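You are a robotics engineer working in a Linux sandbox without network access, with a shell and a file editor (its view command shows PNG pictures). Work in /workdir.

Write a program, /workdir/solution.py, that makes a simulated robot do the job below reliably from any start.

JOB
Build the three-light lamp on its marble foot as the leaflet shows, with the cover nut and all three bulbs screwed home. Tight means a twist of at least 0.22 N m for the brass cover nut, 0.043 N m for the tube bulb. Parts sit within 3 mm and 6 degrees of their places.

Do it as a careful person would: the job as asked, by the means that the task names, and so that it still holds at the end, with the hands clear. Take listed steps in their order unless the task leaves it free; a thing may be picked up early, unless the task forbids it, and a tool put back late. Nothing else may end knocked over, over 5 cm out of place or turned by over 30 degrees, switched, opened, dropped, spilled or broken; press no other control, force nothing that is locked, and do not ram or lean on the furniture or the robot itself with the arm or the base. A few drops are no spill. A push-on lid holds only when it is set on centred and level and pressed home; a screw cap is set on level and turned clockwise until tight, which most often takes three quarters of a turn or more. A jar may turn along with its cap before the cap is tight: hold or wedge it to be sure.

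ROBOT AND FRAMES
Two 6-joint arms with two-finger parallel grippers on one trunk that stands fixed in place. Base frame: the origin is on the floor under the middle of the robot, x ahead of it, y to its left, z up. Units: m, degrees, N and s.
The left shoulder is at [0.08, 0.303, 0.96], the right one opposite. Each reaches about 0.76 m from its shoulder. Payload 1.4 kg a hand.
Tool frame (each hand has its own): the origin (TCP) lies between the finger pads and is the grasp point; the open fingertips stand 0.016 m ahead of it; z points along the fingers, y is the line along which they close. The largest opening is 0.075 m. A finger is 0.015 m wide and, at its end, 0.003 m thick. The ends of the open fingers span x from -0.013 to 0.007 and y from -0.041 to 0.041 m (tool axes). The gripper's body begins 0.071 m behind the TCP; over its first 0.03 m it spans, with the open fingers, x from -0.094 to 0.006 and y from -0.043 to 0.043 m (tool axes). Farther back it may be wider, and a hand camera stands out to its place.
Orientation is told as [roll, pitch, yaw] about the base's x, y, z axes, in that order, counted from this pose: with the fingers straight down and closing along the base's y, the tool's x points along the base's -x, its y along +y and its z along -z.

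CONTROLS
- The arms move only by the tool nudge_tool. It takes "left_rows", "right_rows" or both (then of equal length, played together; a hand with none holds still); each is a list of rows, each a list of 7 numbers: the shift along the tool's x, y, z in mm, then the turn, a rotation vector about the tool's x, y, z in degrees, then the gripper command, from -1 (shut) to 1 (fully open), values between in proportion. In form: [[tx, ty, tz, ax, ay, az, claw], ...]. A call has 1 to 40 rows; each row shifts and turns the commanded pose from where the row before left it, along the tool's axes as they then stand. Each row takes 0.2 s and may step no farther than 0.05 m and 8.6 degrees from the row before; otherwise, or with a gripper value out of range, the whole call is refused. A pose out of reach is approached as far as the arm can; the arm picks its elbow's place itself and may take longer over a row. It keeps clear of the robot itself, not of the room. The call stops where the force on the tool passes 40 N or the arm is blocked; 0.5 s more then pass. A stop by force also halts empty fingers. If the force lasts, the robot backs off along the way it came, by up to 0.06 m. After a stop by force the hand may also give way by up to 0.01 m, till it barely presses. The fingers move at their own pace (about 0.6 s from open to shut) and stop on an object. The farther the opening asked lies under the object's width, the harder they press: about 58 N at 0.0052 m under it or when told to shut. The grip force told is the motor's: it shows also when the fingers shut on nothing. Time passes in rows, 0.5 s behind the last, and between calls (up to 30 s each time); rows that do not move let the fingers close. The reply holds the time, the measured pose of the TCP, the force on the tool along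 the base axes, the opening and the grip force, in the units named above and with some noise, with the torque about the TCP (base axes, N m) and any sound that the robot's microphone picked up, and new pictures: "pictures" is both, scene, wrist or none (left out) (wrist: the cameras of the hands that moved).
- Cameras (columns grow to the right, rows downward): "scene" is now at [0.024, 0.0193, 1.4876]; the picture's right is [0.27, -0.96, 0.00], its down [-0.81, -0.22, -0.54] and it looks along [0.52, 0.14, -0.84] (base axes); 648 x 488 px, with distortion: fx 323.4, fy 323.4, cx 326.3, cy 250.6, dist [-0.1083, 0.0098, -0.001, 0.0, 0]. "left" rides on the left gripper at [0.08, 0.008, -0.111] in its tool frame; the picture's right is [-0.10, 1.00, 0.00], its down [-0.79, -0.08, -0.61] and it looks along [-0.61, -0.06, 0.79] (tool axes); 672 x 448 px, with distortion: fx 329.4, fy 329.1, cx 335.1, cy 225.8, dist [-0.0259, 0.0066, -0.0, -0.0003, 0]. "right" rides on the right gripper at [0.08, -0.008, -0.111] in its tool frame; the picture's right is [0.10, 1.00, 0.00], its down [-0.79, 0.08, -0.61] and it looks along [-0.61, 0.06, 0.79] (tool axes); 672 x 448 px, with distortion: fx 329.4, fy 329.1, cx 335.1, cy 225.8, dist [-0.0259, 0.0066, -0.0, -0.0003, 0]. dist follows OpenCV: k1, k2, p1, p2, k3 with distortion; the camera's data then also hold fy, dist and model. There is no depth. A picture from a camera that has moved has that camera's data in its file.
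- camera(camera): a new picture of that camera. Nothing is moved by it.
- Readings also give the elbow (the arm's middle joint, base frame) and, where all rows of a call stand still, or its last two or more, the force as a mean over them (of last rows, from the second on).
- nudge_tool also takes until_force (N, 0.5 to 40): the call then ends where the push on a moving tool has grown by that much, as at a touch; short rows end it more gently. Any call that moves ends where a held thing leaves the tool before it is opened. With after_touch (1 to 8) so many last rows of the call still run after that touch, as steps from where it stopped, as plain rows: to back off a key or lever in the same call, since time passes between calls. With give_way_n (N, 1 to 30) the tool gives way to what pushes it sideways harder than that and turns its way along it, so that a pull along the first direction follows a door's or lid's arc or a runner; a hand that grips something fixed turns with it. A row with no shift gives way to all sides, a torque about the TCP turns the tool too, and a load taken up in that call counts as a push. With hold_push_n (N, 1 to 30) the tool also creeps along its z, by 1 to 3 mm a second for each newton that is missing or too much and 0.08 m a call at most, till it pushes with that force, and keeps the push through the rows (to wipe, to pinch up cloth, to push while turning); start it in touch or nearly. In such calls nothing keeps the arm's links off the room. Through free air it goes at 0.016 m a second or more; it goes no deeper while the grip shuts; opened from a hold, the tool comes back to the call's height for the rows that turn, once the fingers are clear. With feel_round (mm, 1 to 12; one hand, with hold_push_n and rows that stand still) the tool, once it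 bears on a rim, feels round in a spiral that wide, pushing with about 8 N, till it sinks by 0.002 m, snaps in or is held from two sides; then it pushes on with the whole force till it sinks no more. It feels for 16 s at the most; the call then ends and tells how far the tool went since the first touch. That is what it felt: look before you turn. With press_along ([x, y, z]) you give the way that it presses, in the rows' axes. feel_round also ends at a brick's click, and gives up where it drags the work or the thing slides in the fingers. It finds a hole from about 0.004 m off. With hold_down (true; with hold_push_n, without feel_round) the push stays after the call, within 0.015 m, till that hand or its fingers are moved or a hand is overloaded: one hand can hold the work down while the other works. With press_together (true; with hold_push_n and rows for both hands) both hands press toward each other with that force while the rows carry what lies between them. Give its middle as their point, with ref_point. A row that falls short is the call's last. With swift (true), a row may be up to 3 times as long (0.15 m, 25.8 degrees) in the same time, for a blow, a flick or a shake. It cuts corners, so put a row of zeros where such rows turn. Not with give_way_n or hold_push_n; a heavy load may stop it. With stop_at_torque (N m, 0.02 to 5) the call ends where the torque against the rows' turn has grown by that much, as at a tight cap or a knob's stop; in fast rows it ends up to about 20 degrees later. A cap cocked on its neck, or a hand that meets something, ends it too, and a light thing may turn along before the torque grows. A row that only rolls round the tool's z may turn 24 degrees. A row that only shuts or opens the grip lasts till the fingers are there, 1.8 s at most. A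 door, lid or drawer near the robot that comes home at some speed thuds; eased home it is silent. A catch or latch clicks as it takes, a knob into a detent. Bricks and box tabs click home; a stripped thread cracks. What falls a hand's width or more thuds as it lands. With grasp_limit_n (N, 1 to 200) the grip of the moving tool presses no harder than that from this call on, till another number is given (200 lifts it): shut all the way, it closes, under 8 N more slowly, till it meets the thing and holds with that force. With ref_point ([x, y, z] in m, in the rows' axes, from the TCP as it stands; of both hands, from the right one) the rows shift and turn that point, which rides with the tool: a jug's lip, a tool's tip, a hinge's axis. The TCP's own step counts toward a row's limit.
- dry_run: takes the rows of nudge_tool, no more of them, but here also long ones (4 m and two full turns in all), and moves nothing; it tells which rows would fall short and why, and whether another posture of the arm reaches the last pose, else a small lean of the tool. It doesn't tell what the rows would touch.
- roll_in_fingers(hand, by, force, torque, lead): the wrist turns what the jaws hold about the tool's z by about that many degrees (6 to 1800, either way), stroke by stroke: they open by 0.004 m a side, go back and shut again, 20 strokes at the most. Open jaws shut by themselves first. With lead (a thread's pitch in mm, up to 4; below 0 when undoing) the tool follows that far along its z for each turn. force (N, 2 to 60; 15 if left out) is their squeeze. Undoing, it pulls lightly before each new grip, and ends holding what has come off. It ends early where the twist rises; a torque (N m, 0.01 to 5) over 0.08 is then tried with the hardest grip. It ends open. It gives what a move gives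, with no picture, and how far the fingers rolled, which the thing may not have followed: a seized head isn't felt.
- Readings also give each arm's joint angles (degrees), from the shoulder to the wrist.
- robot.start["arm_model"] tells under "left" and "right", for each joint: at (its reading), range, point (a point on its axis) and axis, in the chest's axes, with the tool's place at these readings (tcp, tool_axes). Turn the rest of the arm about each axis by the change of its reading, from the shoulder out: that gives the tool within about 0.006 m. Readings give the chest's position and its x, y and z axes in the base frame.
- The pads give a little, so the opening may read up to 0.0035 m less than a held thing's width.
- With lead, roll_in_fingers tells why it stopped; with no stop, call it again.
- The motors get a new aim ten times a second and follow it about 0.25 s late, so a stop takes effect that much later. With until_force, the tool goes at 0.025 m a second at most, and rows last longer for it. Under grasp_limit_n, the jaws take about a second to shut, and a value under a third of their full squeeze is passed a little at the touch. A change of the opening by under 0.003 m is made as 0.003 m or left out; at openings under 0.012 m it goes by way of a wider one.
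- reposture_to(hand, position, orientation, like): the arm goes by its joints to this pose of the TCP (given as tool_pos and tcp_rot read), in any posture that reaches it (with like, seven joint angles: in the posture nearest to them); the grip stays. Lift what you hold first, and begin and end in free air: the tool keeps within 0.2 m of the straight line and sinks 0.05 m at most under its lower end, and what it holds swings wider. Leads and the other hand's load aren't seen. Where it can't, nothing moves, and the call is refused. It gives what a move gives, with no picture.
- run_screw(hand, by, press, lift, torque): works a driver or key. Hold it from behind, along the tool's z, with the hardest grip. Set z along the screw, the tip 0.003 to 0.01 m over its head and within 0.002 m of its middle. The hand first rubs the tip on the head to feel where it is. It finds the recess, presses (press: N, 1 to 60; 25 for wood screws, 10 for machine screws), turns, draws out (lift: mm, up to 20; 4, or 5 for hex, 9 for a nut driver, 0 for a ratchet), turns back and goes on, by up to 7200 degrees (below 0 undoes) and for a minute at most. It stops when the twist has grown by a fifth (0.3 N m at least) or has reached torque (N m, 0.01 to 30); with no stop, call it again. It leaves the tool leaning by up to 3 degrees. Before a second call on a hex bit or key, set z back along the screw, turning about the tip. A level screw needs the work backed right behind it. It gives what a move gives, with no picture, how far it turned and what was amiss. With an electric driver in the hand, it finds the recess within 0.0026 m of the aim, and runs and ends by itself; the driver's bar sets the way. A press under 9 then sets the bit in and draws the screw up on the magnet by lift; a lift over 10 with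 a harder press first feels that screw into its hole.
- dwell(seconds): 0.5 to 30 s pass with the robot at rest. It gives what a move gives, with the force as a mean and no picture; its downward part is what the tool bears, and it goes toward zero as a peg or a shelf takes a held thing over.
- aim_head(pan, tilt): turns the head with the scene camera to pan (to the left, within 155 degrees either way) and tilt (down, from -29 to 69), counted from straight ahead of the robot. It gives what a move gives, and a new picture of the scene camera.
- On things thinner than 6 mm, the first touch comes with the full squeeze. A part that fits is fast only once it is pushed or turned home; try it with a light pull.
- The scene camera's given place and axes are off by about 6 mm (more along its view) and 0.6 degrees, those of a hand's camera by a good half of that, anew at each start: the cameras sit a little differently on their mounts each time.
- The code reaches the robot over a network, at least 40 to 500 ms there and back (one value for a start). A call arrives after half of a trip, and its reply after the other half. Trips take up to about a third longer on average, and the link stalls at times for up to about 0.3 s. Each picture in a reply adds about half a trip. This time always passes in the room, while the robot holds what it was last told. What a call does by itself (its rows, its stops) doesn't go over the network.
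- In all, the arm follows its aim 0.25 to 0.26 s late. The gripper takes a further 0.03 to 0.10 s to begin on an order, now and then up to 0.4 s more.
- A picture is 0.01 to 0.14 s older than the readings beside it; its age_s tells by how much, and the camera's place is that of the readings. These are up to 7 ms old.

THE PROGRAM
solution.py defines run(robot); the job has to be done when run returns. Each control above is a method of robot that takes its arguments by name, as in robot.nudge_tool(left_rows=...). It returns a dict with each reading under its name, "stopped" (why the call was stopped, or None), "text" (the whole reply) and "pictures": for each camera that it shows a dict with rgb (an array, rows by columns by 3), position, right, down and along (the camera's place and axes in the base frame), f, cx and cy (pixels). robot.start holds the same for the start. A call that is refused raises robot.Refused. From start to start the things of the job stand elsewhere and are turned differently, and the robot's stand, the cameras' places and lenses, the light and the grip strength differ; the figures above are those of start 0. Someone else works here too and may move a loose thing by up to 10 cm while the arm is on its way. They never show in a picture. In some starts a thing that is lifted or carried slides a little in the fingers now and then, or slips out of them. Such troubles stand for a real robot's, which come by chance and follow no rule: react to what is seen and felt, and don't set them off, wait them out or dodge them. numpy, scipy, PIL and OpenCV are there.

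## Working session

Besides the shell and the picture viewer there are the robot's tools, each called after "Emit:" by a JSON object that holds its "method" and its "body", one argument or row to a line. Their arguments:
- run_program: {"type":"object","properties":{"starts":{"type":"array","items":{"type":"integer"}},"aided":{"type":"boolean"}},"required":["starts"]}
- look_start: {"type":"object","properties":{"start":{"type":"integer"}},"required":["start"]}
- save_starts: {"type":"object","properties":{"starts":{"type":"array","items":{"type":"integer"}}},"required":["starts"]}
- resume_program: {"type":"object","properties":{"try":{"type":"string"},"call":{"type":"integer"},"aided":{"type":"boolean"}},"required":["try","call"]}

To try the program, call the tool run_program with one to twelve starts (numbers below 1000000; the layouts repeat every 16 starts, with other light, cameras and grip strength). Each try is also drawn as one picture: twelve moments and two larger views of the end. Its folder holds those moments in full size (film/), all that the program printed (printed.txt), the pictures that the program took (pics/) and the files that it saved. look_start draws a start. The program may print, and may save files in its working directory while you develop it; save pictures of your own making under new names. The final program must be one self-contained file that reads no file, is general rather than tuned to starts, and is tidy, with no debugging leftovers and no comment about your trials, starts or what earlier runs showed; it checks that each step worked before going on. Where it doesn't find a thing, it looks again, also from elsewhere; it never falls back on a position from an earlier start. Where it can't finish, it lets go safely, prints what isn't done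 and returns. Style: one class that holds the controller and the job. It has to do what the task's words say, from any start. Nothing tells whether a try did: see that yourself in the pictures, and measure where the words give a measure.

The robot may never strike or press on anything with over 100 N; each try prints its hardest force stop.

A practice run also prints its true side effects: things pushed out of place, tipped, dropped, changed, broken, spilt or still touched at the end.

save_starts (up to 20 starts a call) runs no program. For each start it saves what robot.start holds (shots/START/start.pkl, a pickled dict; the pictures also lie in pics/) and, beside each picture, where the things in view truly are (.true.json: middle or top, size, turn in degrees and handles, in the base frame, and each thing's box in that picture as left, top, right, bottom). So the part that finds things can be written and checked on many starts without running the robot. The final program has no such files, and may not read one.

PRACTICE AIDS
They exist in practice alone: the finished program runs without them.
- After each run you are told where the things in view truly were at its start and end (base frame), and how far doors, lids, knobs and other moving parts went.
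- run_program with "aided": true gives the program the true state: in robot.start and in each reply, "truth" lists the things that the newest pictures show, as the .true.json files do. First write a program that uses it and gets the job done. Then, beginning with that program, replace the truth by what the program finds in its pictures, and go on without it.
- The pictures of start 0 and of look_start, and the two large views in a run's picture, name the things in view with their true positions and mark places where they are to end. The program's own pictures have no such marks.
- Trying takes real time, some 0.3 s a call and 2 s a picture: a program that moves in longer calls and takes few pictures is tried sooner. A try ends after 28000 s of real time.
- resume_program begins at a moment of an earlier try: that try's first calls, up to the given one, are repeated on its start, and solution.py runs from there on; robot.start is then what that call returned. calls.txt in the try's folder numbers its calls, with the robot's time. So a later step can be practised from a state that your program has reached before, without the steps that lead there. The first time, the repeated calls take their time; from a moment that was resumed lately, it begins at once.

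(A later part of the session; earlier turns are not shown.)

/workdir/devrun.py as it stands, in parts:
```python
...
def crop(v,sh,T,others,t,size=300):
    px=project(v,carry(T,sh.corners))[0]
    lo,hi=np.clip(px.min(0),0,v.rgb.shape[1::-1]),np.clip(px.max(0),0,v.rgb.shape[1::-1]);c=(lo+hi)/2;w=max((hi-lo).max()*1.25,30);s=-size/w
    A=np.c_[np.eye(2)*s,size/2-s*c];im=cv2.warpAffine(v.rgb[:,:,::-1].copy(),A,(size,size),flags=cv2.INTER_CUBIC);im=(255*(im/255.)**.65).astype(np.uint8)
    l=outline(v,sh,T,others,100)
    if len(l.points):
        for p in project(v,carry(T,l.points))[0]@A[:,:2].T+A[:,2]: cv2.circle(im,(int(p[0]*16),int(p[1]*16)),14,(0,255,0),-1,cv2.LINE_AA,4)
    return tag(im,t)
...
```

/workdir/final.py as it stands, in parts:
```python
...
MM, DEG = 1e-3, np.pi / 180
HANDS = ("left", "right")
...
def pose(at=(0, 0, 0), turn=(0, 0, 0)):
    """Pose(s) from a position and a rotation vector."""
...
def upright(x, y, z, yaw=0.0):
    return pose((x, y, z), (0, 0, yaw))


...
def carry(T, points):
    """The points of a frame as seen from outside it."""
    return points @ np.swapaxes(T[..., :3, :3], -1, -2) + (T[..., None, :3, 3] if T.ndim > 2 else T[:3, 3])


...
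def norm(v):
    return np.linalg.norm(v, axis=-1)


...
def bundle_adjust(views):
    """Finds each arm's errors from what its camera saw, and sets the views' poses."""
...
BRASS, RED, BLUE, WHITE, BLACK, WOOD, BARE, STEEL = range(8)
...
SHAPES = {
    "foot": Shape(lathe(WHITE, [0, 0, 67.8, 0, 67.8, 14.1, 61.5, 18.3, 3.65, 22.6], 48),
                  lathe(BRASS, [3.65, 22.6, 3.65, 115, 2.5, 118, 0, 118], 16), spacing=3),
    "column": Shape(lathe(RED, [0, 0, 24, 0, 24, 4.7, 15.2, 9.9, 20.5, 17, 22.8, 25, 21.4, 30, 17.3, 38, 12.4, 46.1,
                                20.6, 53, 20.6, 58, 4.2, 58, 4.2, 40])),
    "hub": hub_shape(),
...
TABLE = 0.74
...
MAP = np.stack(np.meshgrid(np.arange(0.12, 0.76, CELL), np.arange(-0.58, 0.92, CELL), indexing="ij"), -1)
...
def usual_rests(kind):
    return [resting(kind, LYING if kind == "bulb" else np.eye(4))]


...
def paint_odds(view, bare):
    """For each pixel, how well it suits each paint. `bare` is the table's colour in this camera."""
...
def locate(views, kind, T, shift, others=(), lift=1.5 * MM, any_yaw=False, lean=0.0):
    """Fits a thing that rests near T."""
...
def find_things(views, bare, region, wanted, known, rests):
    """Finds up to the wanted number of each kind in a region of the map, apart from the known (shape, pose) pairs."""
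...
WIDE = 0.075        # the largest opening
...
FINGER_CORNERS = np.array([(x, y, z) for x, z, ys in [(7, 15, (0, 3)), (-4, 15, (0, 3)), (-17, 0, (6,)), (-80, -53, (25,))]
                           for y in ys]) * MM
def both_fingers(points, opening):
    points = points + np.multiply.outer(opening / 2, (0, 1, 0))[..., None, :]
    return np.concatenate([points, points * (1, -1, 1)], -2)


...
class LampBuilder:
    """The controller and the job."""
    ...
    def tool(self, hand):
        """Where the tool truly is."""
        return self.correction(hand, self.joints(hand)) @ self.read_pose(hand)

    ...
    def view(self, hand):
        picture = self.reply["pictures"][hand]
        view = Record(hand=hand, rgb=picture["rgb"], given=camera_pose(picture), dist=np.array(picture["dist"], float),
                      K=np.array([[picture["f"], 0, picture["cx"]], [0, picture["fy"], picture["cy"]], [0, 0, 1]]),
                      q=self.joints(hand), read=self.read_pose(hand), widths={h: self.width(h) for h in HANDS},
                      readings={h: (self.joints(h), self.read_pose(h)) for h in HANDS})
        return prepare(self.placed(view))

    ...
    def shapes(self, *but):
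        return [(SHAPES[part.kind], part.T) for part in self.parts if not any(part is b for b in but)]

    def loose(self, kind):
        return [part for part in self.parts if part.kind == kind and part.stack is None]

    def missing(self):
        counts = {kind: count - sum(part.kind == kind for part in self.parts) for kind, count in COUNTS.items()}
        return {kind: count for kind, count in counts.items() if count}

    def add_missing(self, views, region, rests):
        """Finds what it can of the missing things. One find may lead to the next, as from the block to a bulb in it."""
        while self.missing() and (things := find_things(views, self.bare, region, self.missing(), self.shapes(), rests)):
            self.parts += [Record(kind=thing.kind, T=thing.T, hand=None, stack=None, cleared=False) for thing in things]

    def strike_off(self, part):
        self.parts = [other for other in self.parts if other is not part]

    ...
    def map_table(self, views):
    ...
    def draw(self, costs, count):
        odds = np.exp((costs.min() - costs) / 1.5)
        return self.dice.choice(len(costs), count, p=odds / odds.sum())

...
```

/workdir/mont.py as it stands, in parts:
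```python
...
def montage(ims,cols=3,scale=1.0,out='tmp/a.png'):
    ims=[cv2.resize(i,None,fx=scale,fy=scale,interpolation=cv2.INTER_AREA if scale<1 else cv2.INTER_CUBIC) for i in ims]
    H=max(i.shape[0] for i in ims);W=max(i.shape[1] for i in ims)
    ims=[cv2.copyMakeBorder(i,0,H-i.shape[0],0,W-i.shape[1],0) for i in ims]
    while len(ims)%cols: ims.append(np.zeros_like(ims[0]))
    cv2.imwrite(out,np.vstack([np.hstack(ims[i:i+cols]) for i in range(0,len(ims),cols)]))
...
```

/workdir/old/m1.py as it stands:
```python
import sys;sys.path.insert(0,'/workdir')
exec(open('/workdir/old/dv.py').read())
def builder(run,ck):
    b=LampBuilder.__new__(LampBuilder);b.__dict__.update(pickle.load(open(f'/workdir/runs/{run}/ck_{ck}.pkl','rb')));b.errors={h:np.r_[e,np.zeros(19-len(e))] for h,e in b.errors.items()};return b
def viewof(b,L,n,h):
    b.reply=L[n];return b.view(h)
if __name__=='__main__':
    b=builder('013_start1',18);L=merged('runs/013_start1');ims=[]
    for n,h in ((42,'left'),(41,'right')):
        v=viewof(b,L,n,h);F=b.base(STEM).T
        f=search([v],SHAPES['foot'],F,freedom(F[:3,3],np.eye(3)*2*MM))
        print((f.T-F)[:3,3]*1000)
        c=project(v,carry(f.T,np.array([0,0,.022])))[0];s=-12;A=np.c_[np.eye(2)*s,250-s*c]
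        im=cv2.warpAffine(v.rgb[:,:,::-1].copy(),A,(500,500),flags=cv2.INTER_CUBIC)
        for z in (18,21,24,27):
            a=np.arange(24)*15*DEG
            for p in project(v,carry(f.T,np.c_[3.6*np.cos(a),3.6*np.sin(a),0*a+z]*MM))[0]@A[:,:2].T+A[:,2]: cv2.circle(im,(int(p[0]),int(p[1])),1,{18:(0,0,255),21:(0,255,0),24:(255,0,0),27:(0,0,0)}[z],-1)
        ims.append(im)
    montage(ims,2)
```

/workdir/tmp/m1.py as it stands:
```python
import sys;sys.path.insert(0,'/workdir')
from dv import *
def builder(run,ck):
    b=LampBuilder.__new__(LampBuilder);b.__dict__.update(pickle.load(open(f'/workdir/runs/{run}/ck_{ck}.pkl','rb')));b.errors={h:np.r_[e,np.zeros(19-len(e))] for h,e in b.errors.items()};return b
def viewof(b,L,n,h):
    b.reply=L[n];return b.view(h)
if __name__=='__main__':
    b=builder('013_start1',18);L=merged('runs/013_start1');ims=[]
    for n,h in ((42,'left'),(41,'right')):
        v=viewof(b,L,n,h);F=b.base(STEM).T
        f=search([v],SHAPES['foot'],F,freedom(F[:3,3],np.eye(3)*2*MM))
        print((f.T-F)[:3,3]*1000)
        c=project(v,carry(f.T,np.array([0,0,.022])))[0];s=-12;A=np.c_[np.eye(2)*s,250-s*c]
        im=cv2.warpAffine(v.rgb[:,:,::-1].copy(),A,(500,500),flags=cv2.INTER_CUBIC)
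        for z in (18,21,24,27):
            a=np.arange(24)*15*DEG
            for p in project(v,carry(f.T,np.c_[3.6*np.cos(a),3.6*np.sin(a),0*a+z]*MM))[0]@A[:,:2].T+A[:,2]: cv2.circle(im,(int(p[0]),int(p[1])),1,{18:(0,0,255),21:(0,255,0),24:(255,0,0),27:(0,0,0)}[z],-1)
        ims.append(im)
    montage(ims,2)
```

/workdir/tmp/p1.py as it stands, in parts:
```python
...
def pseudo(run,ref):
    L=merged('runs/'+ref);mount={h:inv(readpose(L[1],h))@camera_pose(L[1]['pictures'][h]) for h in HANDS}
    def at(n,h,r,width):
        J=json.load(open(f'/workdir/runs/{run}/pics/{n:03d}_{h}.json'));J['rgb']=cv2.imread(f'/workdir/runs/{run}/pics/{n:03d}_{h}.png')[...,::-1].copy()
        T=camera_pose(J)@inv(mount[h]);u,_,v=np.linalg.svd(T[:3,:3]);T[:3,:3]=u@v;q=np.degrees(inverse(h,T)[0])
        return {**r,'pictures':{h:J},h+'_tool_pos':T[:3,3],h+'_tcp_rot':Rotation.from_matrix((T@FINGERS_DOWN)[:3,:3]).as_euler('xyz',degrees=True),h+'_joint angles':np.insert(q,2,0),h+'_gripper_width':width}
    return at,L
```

View /workdir/runs/042_start133/film.png

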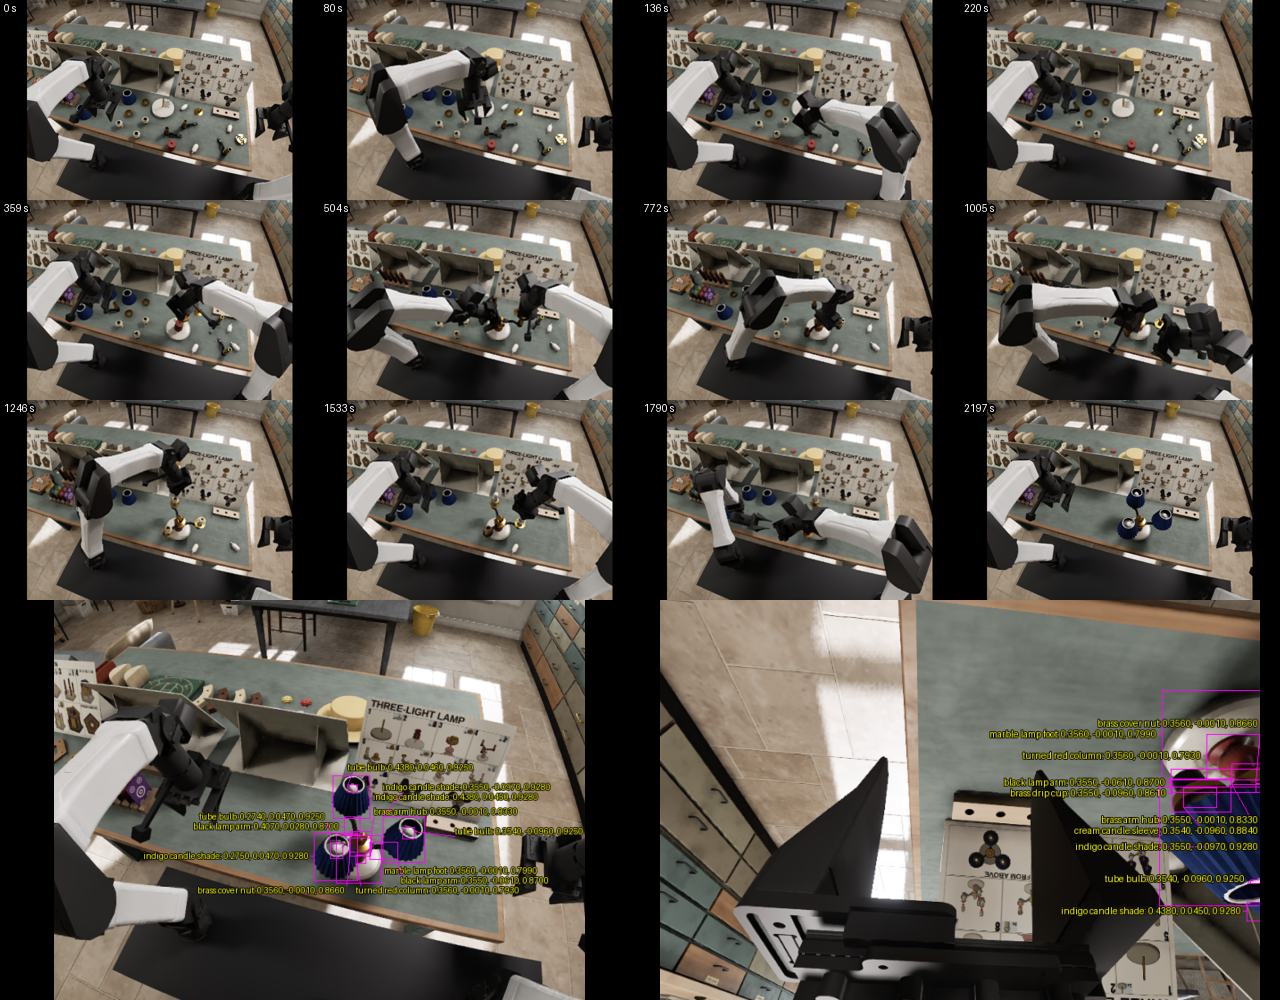

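```bash
cd /workdir && python - <<'EOF'
from PIL import Image,ImageDraw
import glob
S=[128,129,130,131,132,133,134,135,136,139]
W=Image.new('RGB',(5*300,4*220))
for i,s in enumerate(S):
    f=sorted(glob.glob(f'runs/042_start{s}/film/*'))[-1];a=Image.open(f).convert('RGB').crop((200,110,560,374)).resize((300,220),Image.LANCZOS)
    p=sorted(glob.glob(f'runs/042_start{s}/pics/*.png')+glob.glob(f'runs/042_start{s}/pics/*.jpg'))[-1];b=Image.open(p).convert('RGB').rotate(180).resize((300,200)).point(lambda v:int(255*(v/255)**.7))
    ImageDraw.Draw(a).text((3,3),str(s),fill='yellow');ImageDraw.Draw(b).text((3,3),p.split('/')[-1],fill='yellow')
    W.paste(a,(i%5*300,i//5*440));W.paste(b,(i%5*300,i//5*440+220))
W.save('tmp/a.png')
EOF
```

```text
(no output)
```

View /workdir/tmp/a.png

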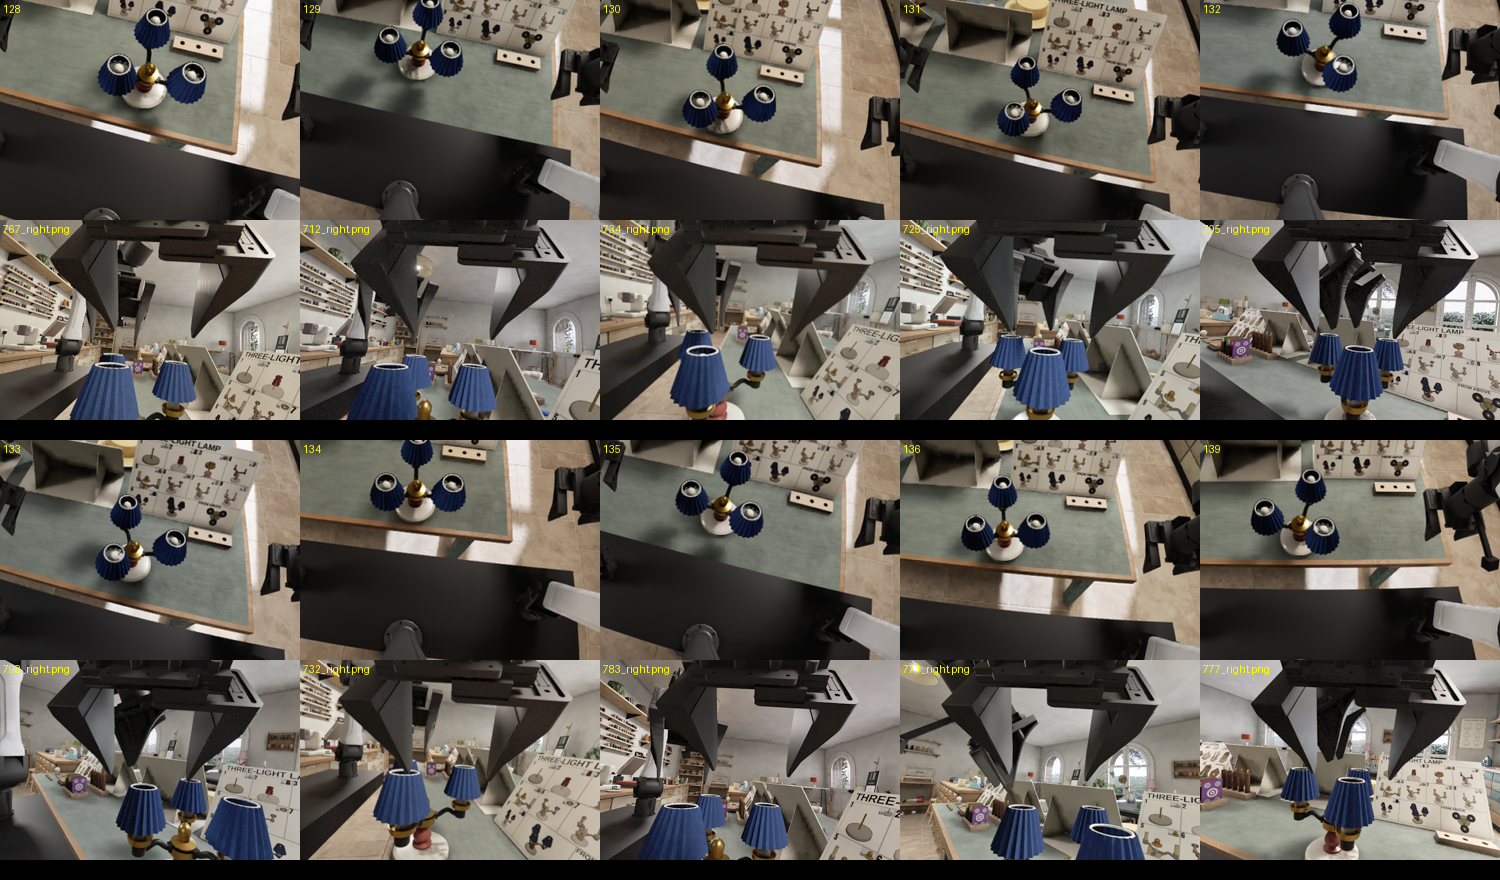

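```bash
cd /workdir && cat tmp/pp.py tmp/p1.py; sed -n 1,75p runs/042_start135/calls.txt | awk '{printf "%s:%s ", $1, $2}'; echo; ls runs/042_start135/pics | grep -v json | sed -n 20,90p | tr '\n' ' '
```

```text
"""pictures of a final run: run from to cols [step] ; or run list cols"""
import sys;sys.path.insert(0,'/workdir')
import cv2,numpy as np,glob,re
from mont import tag
run=glob.glob('/workdir/runs/'+sys.argv[1]+'*')[0];cols=int(sys.argv[3])
fs=[(int(re.search(r'(\d+)_(\w+)\.png',f).group(1)),f) for f in sorted(glob.glob(run+'/pics/*.png')) if 'scene' not in f]
if '-' in sys.argv[2]:
    a,b=map(int,sys.argv[2].split('-'));fs=[x for x in fs if a<=x[0]<=b]
else:
    w=[int(x) for x in sys.argv[2].split(',')];fs=[x for x in fs if x[0] in w]
ims=[]
for n,f in fs:
    im=cv2.imread(f)[::-1,::-1].copy();w=1344//cols;im=cv2.resize(im,(w,im.shape[0]*w//im.shape[1]),interpolation=cv2.INTER_AREA)
    ims.append(tag((255*(im/255.)**.7).astype(np.uint8),f.split('/')[-1][:-4]))
while len(ims)%cols: ims.append(ims[0]*0)
cv2.imwrite('/workdir/tmp/a.png',np.vstack([np.hstack(ims[i:i+cols]) for i in range(0,len(ims),cols)]));print(len(fs))
"""pseudo-log from the pictures of a final run"""
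import sys,json;sys.path.insert(0,'/workdir/tmp')
from m1 import *
def pseudo(run,ref):
    L=merged('runs/'+ref);mount={h:inv(readpose(L[1],h))@camera_pose(L[1]['pictures'][h]) for h in HANDS}
    def at(n,h,r,width):
        J=json.load(open(f'/workdir/runs/{run}/pics/{n:03d}_{h}.json'));J['rgb']=cv2.imread(f'/workdir/runs/{run}/pics/{n:03d}_{h}.png')[...,::-1].copy()
        T=camera_pose(J)@inv(mount[h]);u,_,v=np.linalg.svd(T[:3,:3]);T[:3,:3]=u@v;q=np.degrees(inverse(h,T)[0])
        return {**r,'pictures':{h:J},h+'_tool_pos':T[:3,3],h+'_tcp_rot':Rotation.from_matrix((T@FINGERS_DOWN)[:3,:3]).as_euler('xyz',degrees=True),h+'_joint angles':np.insert(q,2,0),h+'_gripper_width':width}
    return at,L
1:3.0 2:6.8 3:10.6 4:14.6 5:19.0 6:24.2 7:27.4 8:31.2 9:35.0 10:39.2 11:45.2 12:77.4 13:80.5 14:84.0 15:84.0 16:85.7 17:87.5 18:89.5 19:94.5 20:97.6 21:99.6 22:100.5 23:102.2 24:106.6 25:110.1 26:112.5 27:112.6 28:114.3 29:115.6 30:117.6 31:121.9 32:125.0 33:127.4 34:129.4 35:130.4 36:132.0 37:135.7 38:140.1 39:141.0 40:142.6 41:147.4 42:152.1 43:156.4 44:158.6 45:175.3 46:178.3 47:181.1 48:184.9 49:192.3 50:198.5 51:201.3 52:203.7 53:206.5 54:214.5 55:217.1 56:220.3 57:223.4 58:226.0 59:229.6 60:234.2 61:263.9 62:269.0 63:271.1 64:274.3 65:277.0 66:280.9 67:284.7 68:288.6 69:292.1 70:298.7 71:301.1 72:307.3 73:311.1 74:313.9 75:317.1 
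013_left.png 013_right.png 014_left.png 014_right.png 016_left.png 016_right.png 020_right.png 023_right.png 026_right.png 028_right.png 033_right.png 034_right.png 039_right.png 042_right.png 043_right.png 050_right.png 052_left.png 057_left.png 059_left.png 060_left.png 061_right.png 063_right.png 064_right.png 065_right.png 067_right.png 068_left.png 070_left.png 071_left.png 072_left.png 073_left.png 075_left.png 076_left.png 077_left.png 078_left.png 080_left.png 081_left.png 085_right.png 086_right.png 087_right.png 088_right.png 090_right.png 091_right.png 092_left.png 093_left.png 095_left.png 096_left.png 097_left.png 098_left.png 099_left.png 101_left.png 102_left.png 103_left.png 106_right.png 109_right.png 113_right.png 114_right.png 120_right.png 121_right.png 123_right.png 126_right.png 127_right.png 134_right.png 135_right.png 139_right.png 142_right.png 146_right.png 147_left.png 150_right.png 152_right.png 153_right.png 155_right.png 
```

```bash
cd /workdir && python tmp/pp.py 042_start135 39-109 6
```

```text
42
```

View /workdir/tmp/a.png

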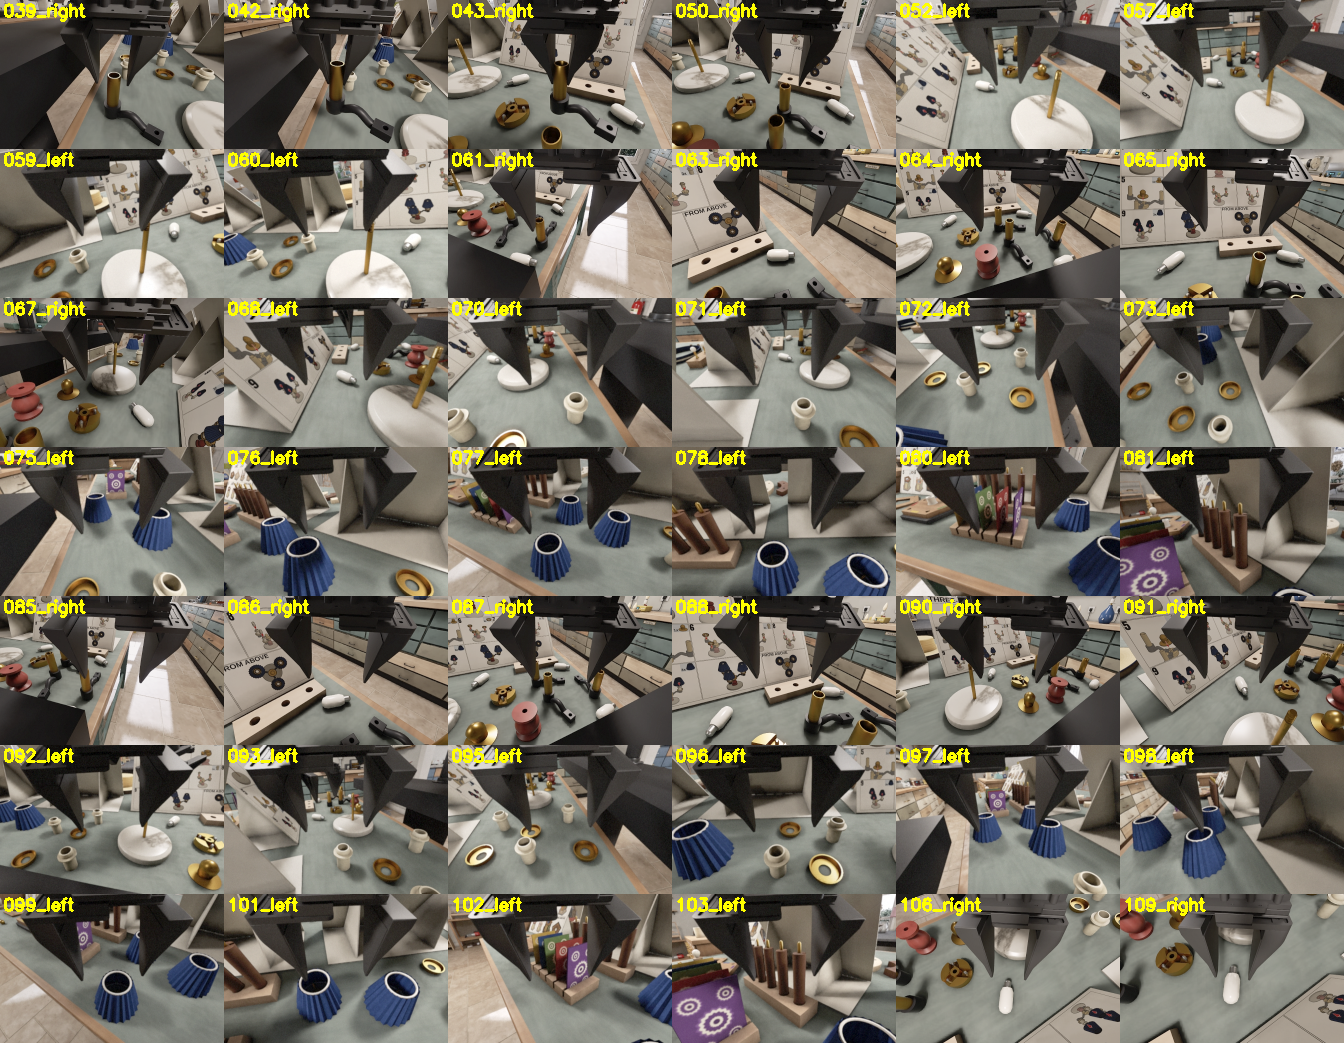

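```bash
cd /workdir && ls runs/042_start135/pics | grep -v json | head -26 | tr '\n' ' '; cat > tmp/k7.py <<'EOF'
import sys;sys.path.insert(0,'/workdir/tmp')
from p1 import *
import os
LampBuilder.say=lambda s,*a:None;LampBuilder.show=lambda s,*a:None
run='042_start135';at,L=pseudo(run,'039_start96')
b=LampBuilder(Record(start=L[0]))
ns=sorted({int(os.path.basename(f)[:3]) for f in glob.glob(f'runs/{run}/pics/*_left.png')}&{int(os.path.basename(f)[:3]) for f in glob.glob(f'runs/{run}/pics/*_right.png')});ns=[n for n in ns if 0<n<20];print(ns)
V=[]
for n in ns:
    r=at(n,'left',L[0],WIDE);p=r['pictures'];r=at(n,'right',r,WIDE);r['pictures']={**p,**r['pictures']};b.reply=r;V+=[b.view(h) for h in HANDS]
b.errors=bundle_adjust(V);b.map_table(V);print(b.missing(),b.loose('foot')[0].T[:3,3],b.bare)
b.robot=None;b.reply={k:v for k,v in b.reply.items() if k!='pictures'};pickle.dump(b.__dict__,open(f'runs/{run}/ck_0.pkl','wb'))
EOF
python tmp/k7.py && cat > tmp/k8.py <<'EOF'
import sys;sys.path.insert(0,'/workdir/tmp')
from p1 import *
LampBuilder.say=lambda s,*a:None;LampBuilder.show=lambda s,*a:None
run='042_start135';at,L=pseudo(run,'039_start96');b=builder(run,0)
foot=b.loose('foot')[0];b.strike_off(foot);V=[]
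for n in (57,59,60): b.reply=at(n,'left',L[0],WIDE);V.append(b.view('left'))
dist=norm(MAP-foot.T[:2,3]);b.add_missing(V,b.region&(dist<.22),all_rests)
print(b.missing());G=sorted(find_things.guesses,key=lambda g:-g.merit)
for g in G[:6]: print(g.kind,g.T[:3,3]*1000,round(g.merit,2),round(g.share,2),round(g.colour,2),round(g.length))
ims=[draw(v,[(SHAPES['foot'],G[0].T)],300,'',b.shapes(*b.loose('foot')),1.5) for v in V]
ims+=[cv2.resize(np.uint8(255*paint_odds(v,b.bare['left'])[::-1,::-1][...,[BARE,WHITE,BRASS]]),(300,300)) for v in V];montage(ims,3)
EOF
python tmp/k8.py
```

```text
000_left.png 000_right.png 000_scene.png 001_left.png 001_right.png 002_left.png 002_right.png 004_left.png 004_right.png 005_left.png 005_right.png 007_left.png 007_right.png 008_left.png 008_right.png 010_left.png 010_right.png 011_left.png 011_right.png 013_left.png 013_right.png 014_left.png 014_right.png 016_left.png 016_right.png 020_right.png [1, 2, 4, 5, 7, 8, 10, 11, 13, 14, 16]
{} [0.41 0.02 0.74] {'left': array([-0.03, -0.08,  4.94], dtype=float32), 'right': array([-0.02, -0.09,  4.74], dtype=float32)}
{'foot': 1}
foot [344.99  44.12 740.54] 0.38 0.26 0.4 2444
foot [359.34  45.2  739.86] 0.22 0.12 0.34 2477
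foot [351.35   5.86 740.16] 0.18 0.07 0.36 2368
foot [356.55  74.59 741.63] 0.17 0.08 0.3 2397
foot [359.1  -12.88 740.15] 0.1 0.02 0.28 2478
foot [387.66  -6.32 740.02] 0.07 -0.01 0.27 2888
```

View /workdir/tmp/a.png

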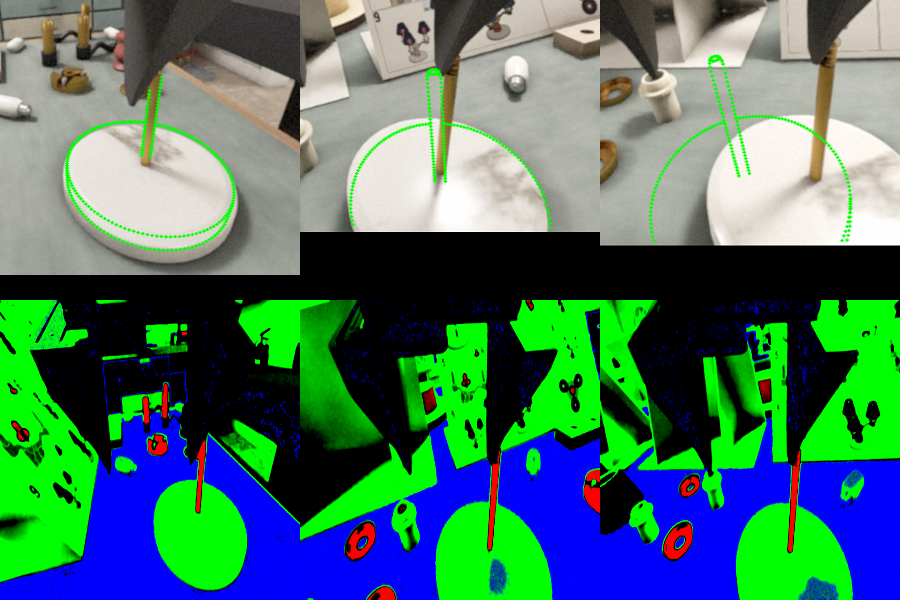

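```bash
cd /workdir && cat > tmp/k9.py <<'EOF'
import sys;sys.path.insert(0,'/workdir/tmp')
from p1 import *
LampBuilder.say=lambda s,*a:None;LampBuilder.show=lambda s,*a:None
run='042_start135';at,L=pseudo(run,'039_start96');b=builder(run,0)
foot=b.loose('foot')[0];b.strike_off(foot)
for n,h in ((43,'right'),(50,'right'),(52,'left'),(57,'left'),(59,'left'),(60,'left'),(67,'right'),(68,'left'),(70,'left'),(90,'right'),(92,'left')):
    b.reply=at(n,h,L[0],WIDE);v=b.view(h);T=b.tool(h)
    f=max((locate([v],'foot',upright(x,y,TABLE),8*MM,b.shapes()) for x in np.arange(.3,.44,.03) for y in np.arange(-.04,.1,.03)),key=lambda f:f.share*min(f.length,400))
    P=carry(T,both_fingers(FINGER_CORNERS,WIDE));print(n,h,'foot',f.T[:3,3]*1000,round(f.share,2),'tips',P[0]*1000,P[len(P)//2]*1000,'lowest',P[:,2].min()*1000,'cam',v.T[:3,3]*1000)
EOF
python tmp/k9.py
```

```text
43 right foot [415.14  22.31 739.82] 0.89 tips [ 363.94 -206.49  825.35] [ 382.61 -279.13  824.15] lowest 824.1069584265202 cam [ 257.88 -282.15  916.1 ]
50 right foot [414.89  21.98 741.16] 0.88 tips [ 340.7  -216.01  839.8 ] [ 359.2  -288.69  839.85] lowest 839.7949649427624 cam [ 236.03 -289.45  933.91]
52 left foot [349.96  51.78 743.06] 0.88 tips [457.05  42.2  847.13] [383.14  54.94 847.28] lowest 847.1200928016088 cam [447.89 159.74 930.94]
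57 left foot [350.6   53.2  743.18] 0.89 tips [466.6   88.58 849.8 ] [392.13  97.48 850.19] lowest 849.7864632656083 cam [452.26 211.17 925.23]
59 left foot [346.28  44.97 741.99] 0.4 tips [356.44 113.44 861.4 ] [346.75  39.68 851.84] lowest 851.4591444599282 cam [235.09  89.97 936.55]
60 left foot [345.41  -2.36 738.43] 0.34 tips [317.69  62.45 864.17] [343.98  -6.99 853.61] lowest 853.1886892231839 cam [220.86 -16.76 936.8 ]
67 right foot [345.3    1.41 740.37] 0.53 tips [ 377.25 -165.37  834.75] [ 447.   -137.8   834.86] lowest 834.7432418616246 cam [ 467.38 -270.17  912.85]
68 left foot [344.09   2.99 741.46] 0.74 tips [496.06  28.72 814.85] [422.85  12.45 814.88] lowest 814.8450164747383 cam [442.6  135.02 897.1 ]
70 left foot [345.42   5.5  741.52] 0.89 tips [308.27 163.72 826.07] [233.59 170.71 826.3 ] lowest 826.0594938951957 cam [289.56 273.86 917.96]
90 right foot [343.9    4.72 740.03] 0.92 tips [257.84  13.04 868.09] [210.42 -45.08 867.79] lowest 867.7790810204124 cam [131.38  57.15 953.36]
92 left foot [344.3    4.14 741.4 ] 0.85 tips [214.92  93.92 870.02] [236.91  22.22 869.41] lowest 869.3864781910557 cam [116.81  32.58 956.83]
```

```bash
cd /workdir && cat > tmp/k10.py <<'EOF'
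"""low wrist pictures of a final run within a range"""
import sys,json;sys.path.insert(0,'/workdir/tmp')
from p1 import *
import os
ims=[]
for run,lo,hi in [a.split(':') for a in sys.argv[1:]]:
    at,L=pseudo(run,'039_start96');out=[]
    for f in sorted(glob.glob(f'runs/{run}/pics/*t.png')):
        n,h=os.path.basename(f)[:-4].split('_');n=int(n)
        if int(lo)<=n<=int(hi):
            r=at(n,h,L[0],WIDE);p=r[h+'_tool_pos']
            if p[2]<.835:
                im=cv2.imread(f)[::-1,::-1][60:380,176:496];ims.append(tag(cv2.resize((255*(im/255.)**.7).astype(np.uint8),(150,150),interpolation=cv2.INTER_AREA),f'{run[-3:]} {n}{h[0]}'));out.append(f'{n}{h[0]} {np.int32(p*1000)}')
    print(run,'; '.join(out))
montage(ims,10)
EOF
python tmp/k10.py 042_start128:440:700 042_start134:420:660 042_start133:440:690
```

```text
042_start128 440r [ 431 -217  781]; 443r [ 424 -215  819]; 444r [ 441 -231  801]; 449r [ 440 -248  815]; 450r [ 443 -209  827]; 453r [ 443 -207  788]; 456r [ 442 -207  825]; 526l [470  86 824]; 528l [478  90 784]; 531l [480  95 822]; 532l [507 125 811]; 538l [499 141 822]; 542l [481 142 830]; 546l [487 141 825]; 549l [490 130 785]; 552l [491 125 822]; 553l [507 146 805]; 559l [498 164 820]; 560l [512 115 827]; 563l [512 115 785]; 566l [512 115 822]; 622r [ 485 -288  825]; 624r [ 496 -280  787]; 627r [ 501 -278  825]; 628r [ 403 -243  807]; 632r [ 385 -245  823]; 633r [ 424 -245  825]; 635r [ 436 -246  785]; 638r [ 441 -245  822]
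042_start134 471r [ 518 -304  819]; 474r [ 527 -297  782]; 478r [ 532 -298  818]; 479r [ 447 -167  806]; 485r [ 445 -184  820]; 486r [ 452 -198  826]; 488r [ 446 -197  787]; 491r [ 439 -198  823]; 557r [558 -43 808]; 561r [562 -19 770]; 565r [557 -44 805]; 569r [559 -45 799]; 573r [563 -18 773]; 576r [566  -2 814]; 578r [ 454 -150  792]; 583r [ 419 -190  786]; 584r [ 463 -142  827]; 586r [ 463 -141  789]; 589r [ 461 -143  824]; 590r [ 429 -190  808]; 596r [ 425 -181  821]; 597r [ 462 -187  827]; 599r [ 461 -182  787]; 602r [ 459 -176  823]
042_start133 445r [ 458 -293  827]; 447r [ 456 -294  787]; 450r [ 456 -294  824]; 517r [ 359 -291  823]; 519r [ 353 -298  785]; 522r [ 337 -298  824]; 587l [ 255 -116  829]; 590l [ 256 -114  791]; 593l [ 255 -113  830]; 594l [347 195 803]; 599l [367 191 818]; 607l [367 166 828]; 612l [359 170 789]; 617l [349 178 822]; 620l [360 188 786]; 623l [360 196 823]; 624l [303 294 801]; 631l [298 276 818]; 632l [294 261 824]; 634l [295 273 786]; 637l [296 281 826]; 638l [281 285 801]; 643l [285 270 817]; 644l [293 250 821]; 646l [289 261 784]; 649l [288 268 823]
```

View /workdir/tmp/a.png

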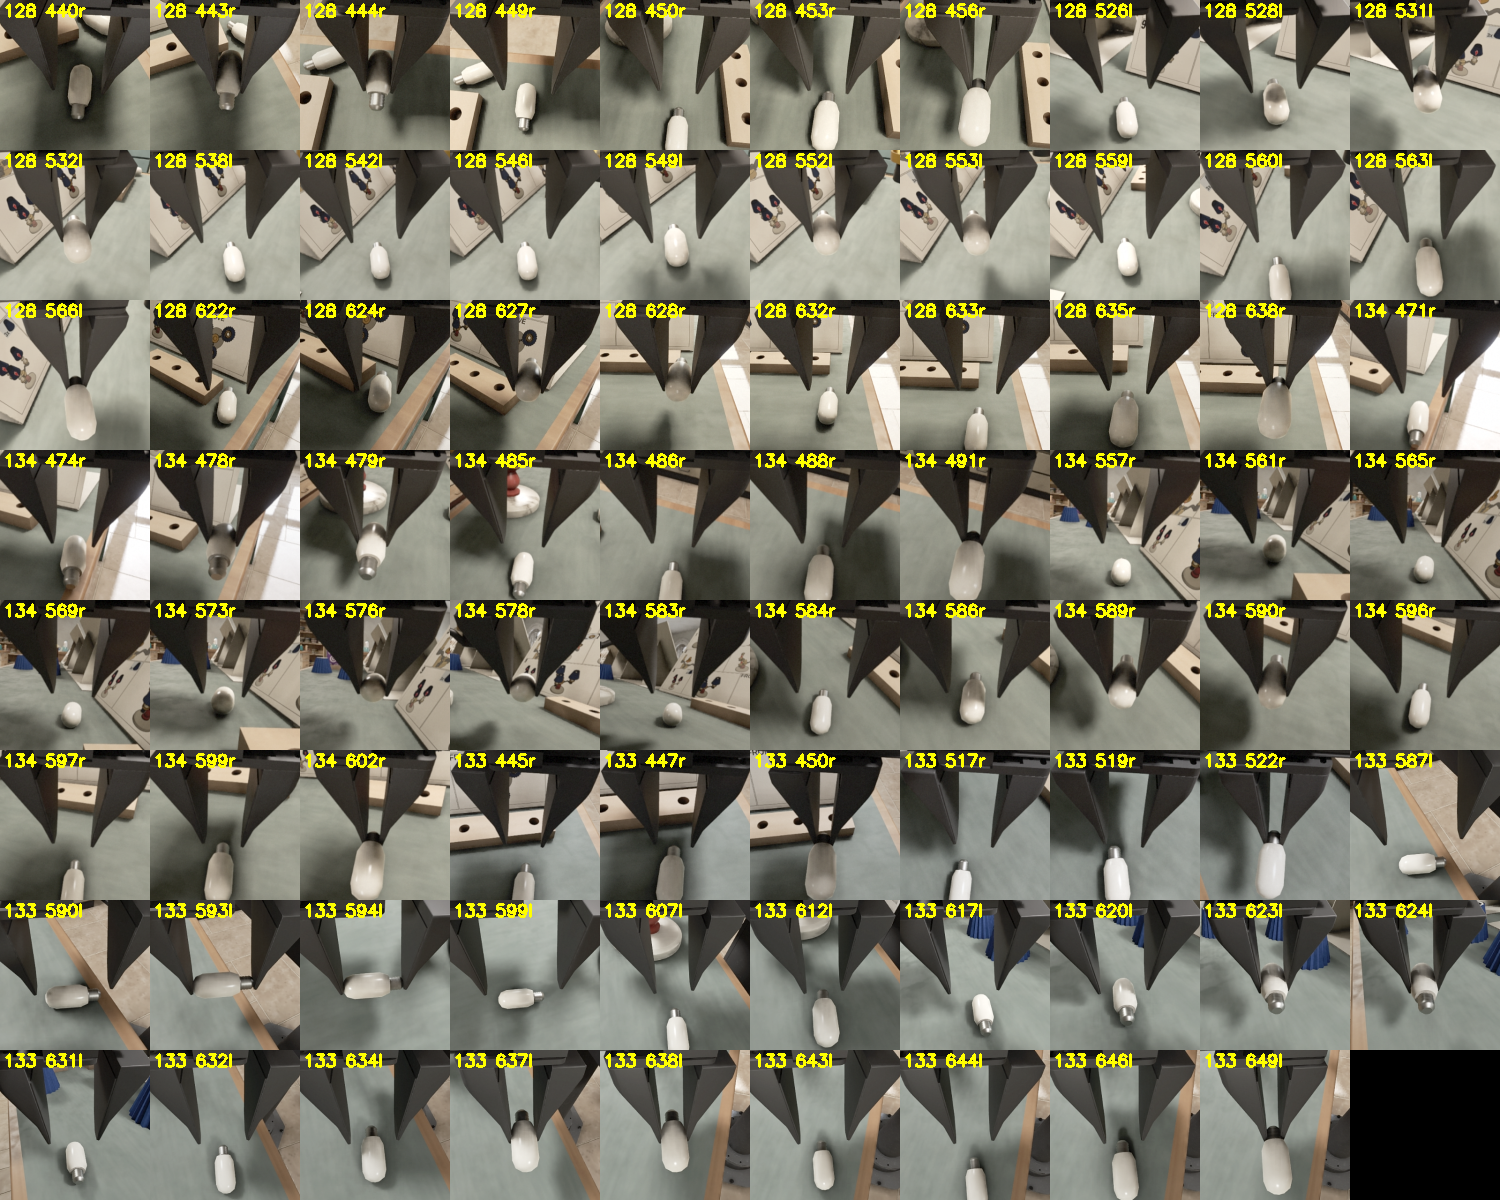

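```bash
cd /workdir && cat > tmp/k11.py <<'EOF'
import sys,json;sys.path.insert(0,'/workdir/tmp')
from p1 import *
import os
LampBuilder.say=lambda s,*a:None;LampBuilder.show=lambda s,*a:None
run=sys.argv[1];at,L=pseudo(run,'039_start96');b=LampBuilder(Record(start=L[0]))
ns=sorted({int(os.path.basename(f)[:3]) for f in glob.glob(f'runs/{run}/pics/*_left.png')}&{int(os.path.basename(f)[:3]) for f in glob.glob(f'runs/{run}/pics/*_right.png')});ns=[n for n in ns if 0<n<20][:11]
V=[]
for n in ns:
    r=at(n,'left',L[0],WIDE);p=r['pictures'];r=at(n,'right',r,WIDE);r['pictures']={**p,**r['pictures']};b.reply=r;V+=[b.view(h) for h in HANDS]
b.errors=bundle_adjust(V);b.map_table(V);ims=[]
for w in sys.argv[2].split(','):
    n,h=int(w[:-1]),{'l':'left','r':'right'}[w[-1]];b.reply=at(n,h,L[0],.044);v=b.view(h);T=b.tool(h)
    hit=T[:3,3]+T[:3,2]*(T[2,3]-.752)/-T[2,2];yaw=np.arctan2(T[1,1],T[0,1])+np.pi/2
    fs=[]
    for flip in (0,np.pi):
        R=upright(*hit[:2],0,yaw+flip)@usual_rests('bulb')[0]
        fs.append(max((locate([v],'bulb',R@pose((0,0,d*MM)),3*MM) for d in range(-30,31,6)),key=lambda f:(f.share-.25)*f.length))
    print(w,[(round(f.share,2),round(f.length)) for f in fs])
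    ims+=[draw(v,[(SHAPES['bulb'],f.T)],150,f'{w} {f.share:.2f}') for f in fs]
montage(ims,10);os.rename('tmp/a.png',f'tmp/{run}.png')
EOF
(python tmp/k11.py 042_start128 526l,528l,538l,542l,546l,549l,559l,560l,622r,624r > tmp/o1 2>&1 & python tmp/k11.py 042_start134 471r,474r,557r,561r,565r,569r,573r,583r,584r,586r > tmp/o2 2>&1; wait); cat tmp/o1 tmp/o2; grep -n "fit rest bulb\|SETBACK" runs/039_start107/dev.txt | tail -16 | cut -c1-90; python -c "
import cv2,numpy as np
cv2.imwrite('tmp/b.png',np.vstack([cv2.imread(f'tmp/042_start{s}.png') for s in (128,134)]))"
```

```text
526l [(0.88, 246), (0.44, 338)]
528l [(0.83, 276), (0.38, 409)]
538l [(0.71, 238), (0.46, 331)]
542l [(0.84, 220), (0.49, 304)]
546l [(0.84, 228), (0.49, 314)]
549l [(0.84, 258), (0.43, 372)]
559l [(0.87, 226), (0.51, 318)]
560l [(0.9, 281), (0.56, 350)]
622r [(0.81, 219), (0.45, 306)]
624r [(0.81, 253), (0.46, 363)]
471r [(0.57, 250), (0.82, 339)]
474r [(0.61, 286), (0.73, 410)]
557r [(0.83, 173), (0.31, 307)]
561r [(0.64, 172), (0.45, 334)]
565r [(0.84, 171), (0.33, 278)]
569r [(0.82, 164), (0.3, 325)]
573r [(0.66, 174), (0.44, 341)]
583r [(0.68, 145), (0.32, 332)]
584r [(0.86, 261), (0.49, 331)]
586r [(0.87, 299), (0.44, 396)]
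862:393   fit rest bulb r 0.69 380 [ 0.1 -0.2 -0.1  0.1]
873:403   fit rest bulb r 0.79 324 [-0.2 -0.   1.3 -0.2]
877:404   fit rest bulb r 0.92 296 [0.4 0.2 0.2 0.1]
880:406   fit rest bulb r 0.91 353 [-0.  -0.1 -1.2 -0.1]
1015:472   fit rest bulb r 0.5 216 [0.9 0.4 0.4 2.6]
1018:474   fit rest bulb r 0.63 239 [ 1.2  0.3 -0.1  1.1]
1031:484   fit rest bulb r 0.67 216 [-1.9  1.5  0.5  0.3]
1035:485   fit rest bulb r 0.63 293 [-0.1  0.8  0.3 -0. ]
1038:487   fit rest bulb r 0.64 353 [ 0.2  0.1 -0.7  0. ]
1041:489 SETBACK the bulb wasn't between the fingers
1044:493   fit rest bulb r 0.64 298 [-0.3 -1.   0.2 -0.2]
1047:495   fit rest bulb r 0.62 354 [ 0.3 -0.1 -0.7 -0. ]
1050:497 SETBACK the bulb wasn't between the fingers
1053:501   fit rest bulb r 0.6 305 [-0.2 -0.2  1.3 -0.3]
1056:503   fit rest bulb r 0.63 367 [ 0.2 -0.5 -0.4 -0.1]
1059:505 SETBACK the bulb wasn't between the fingers
```

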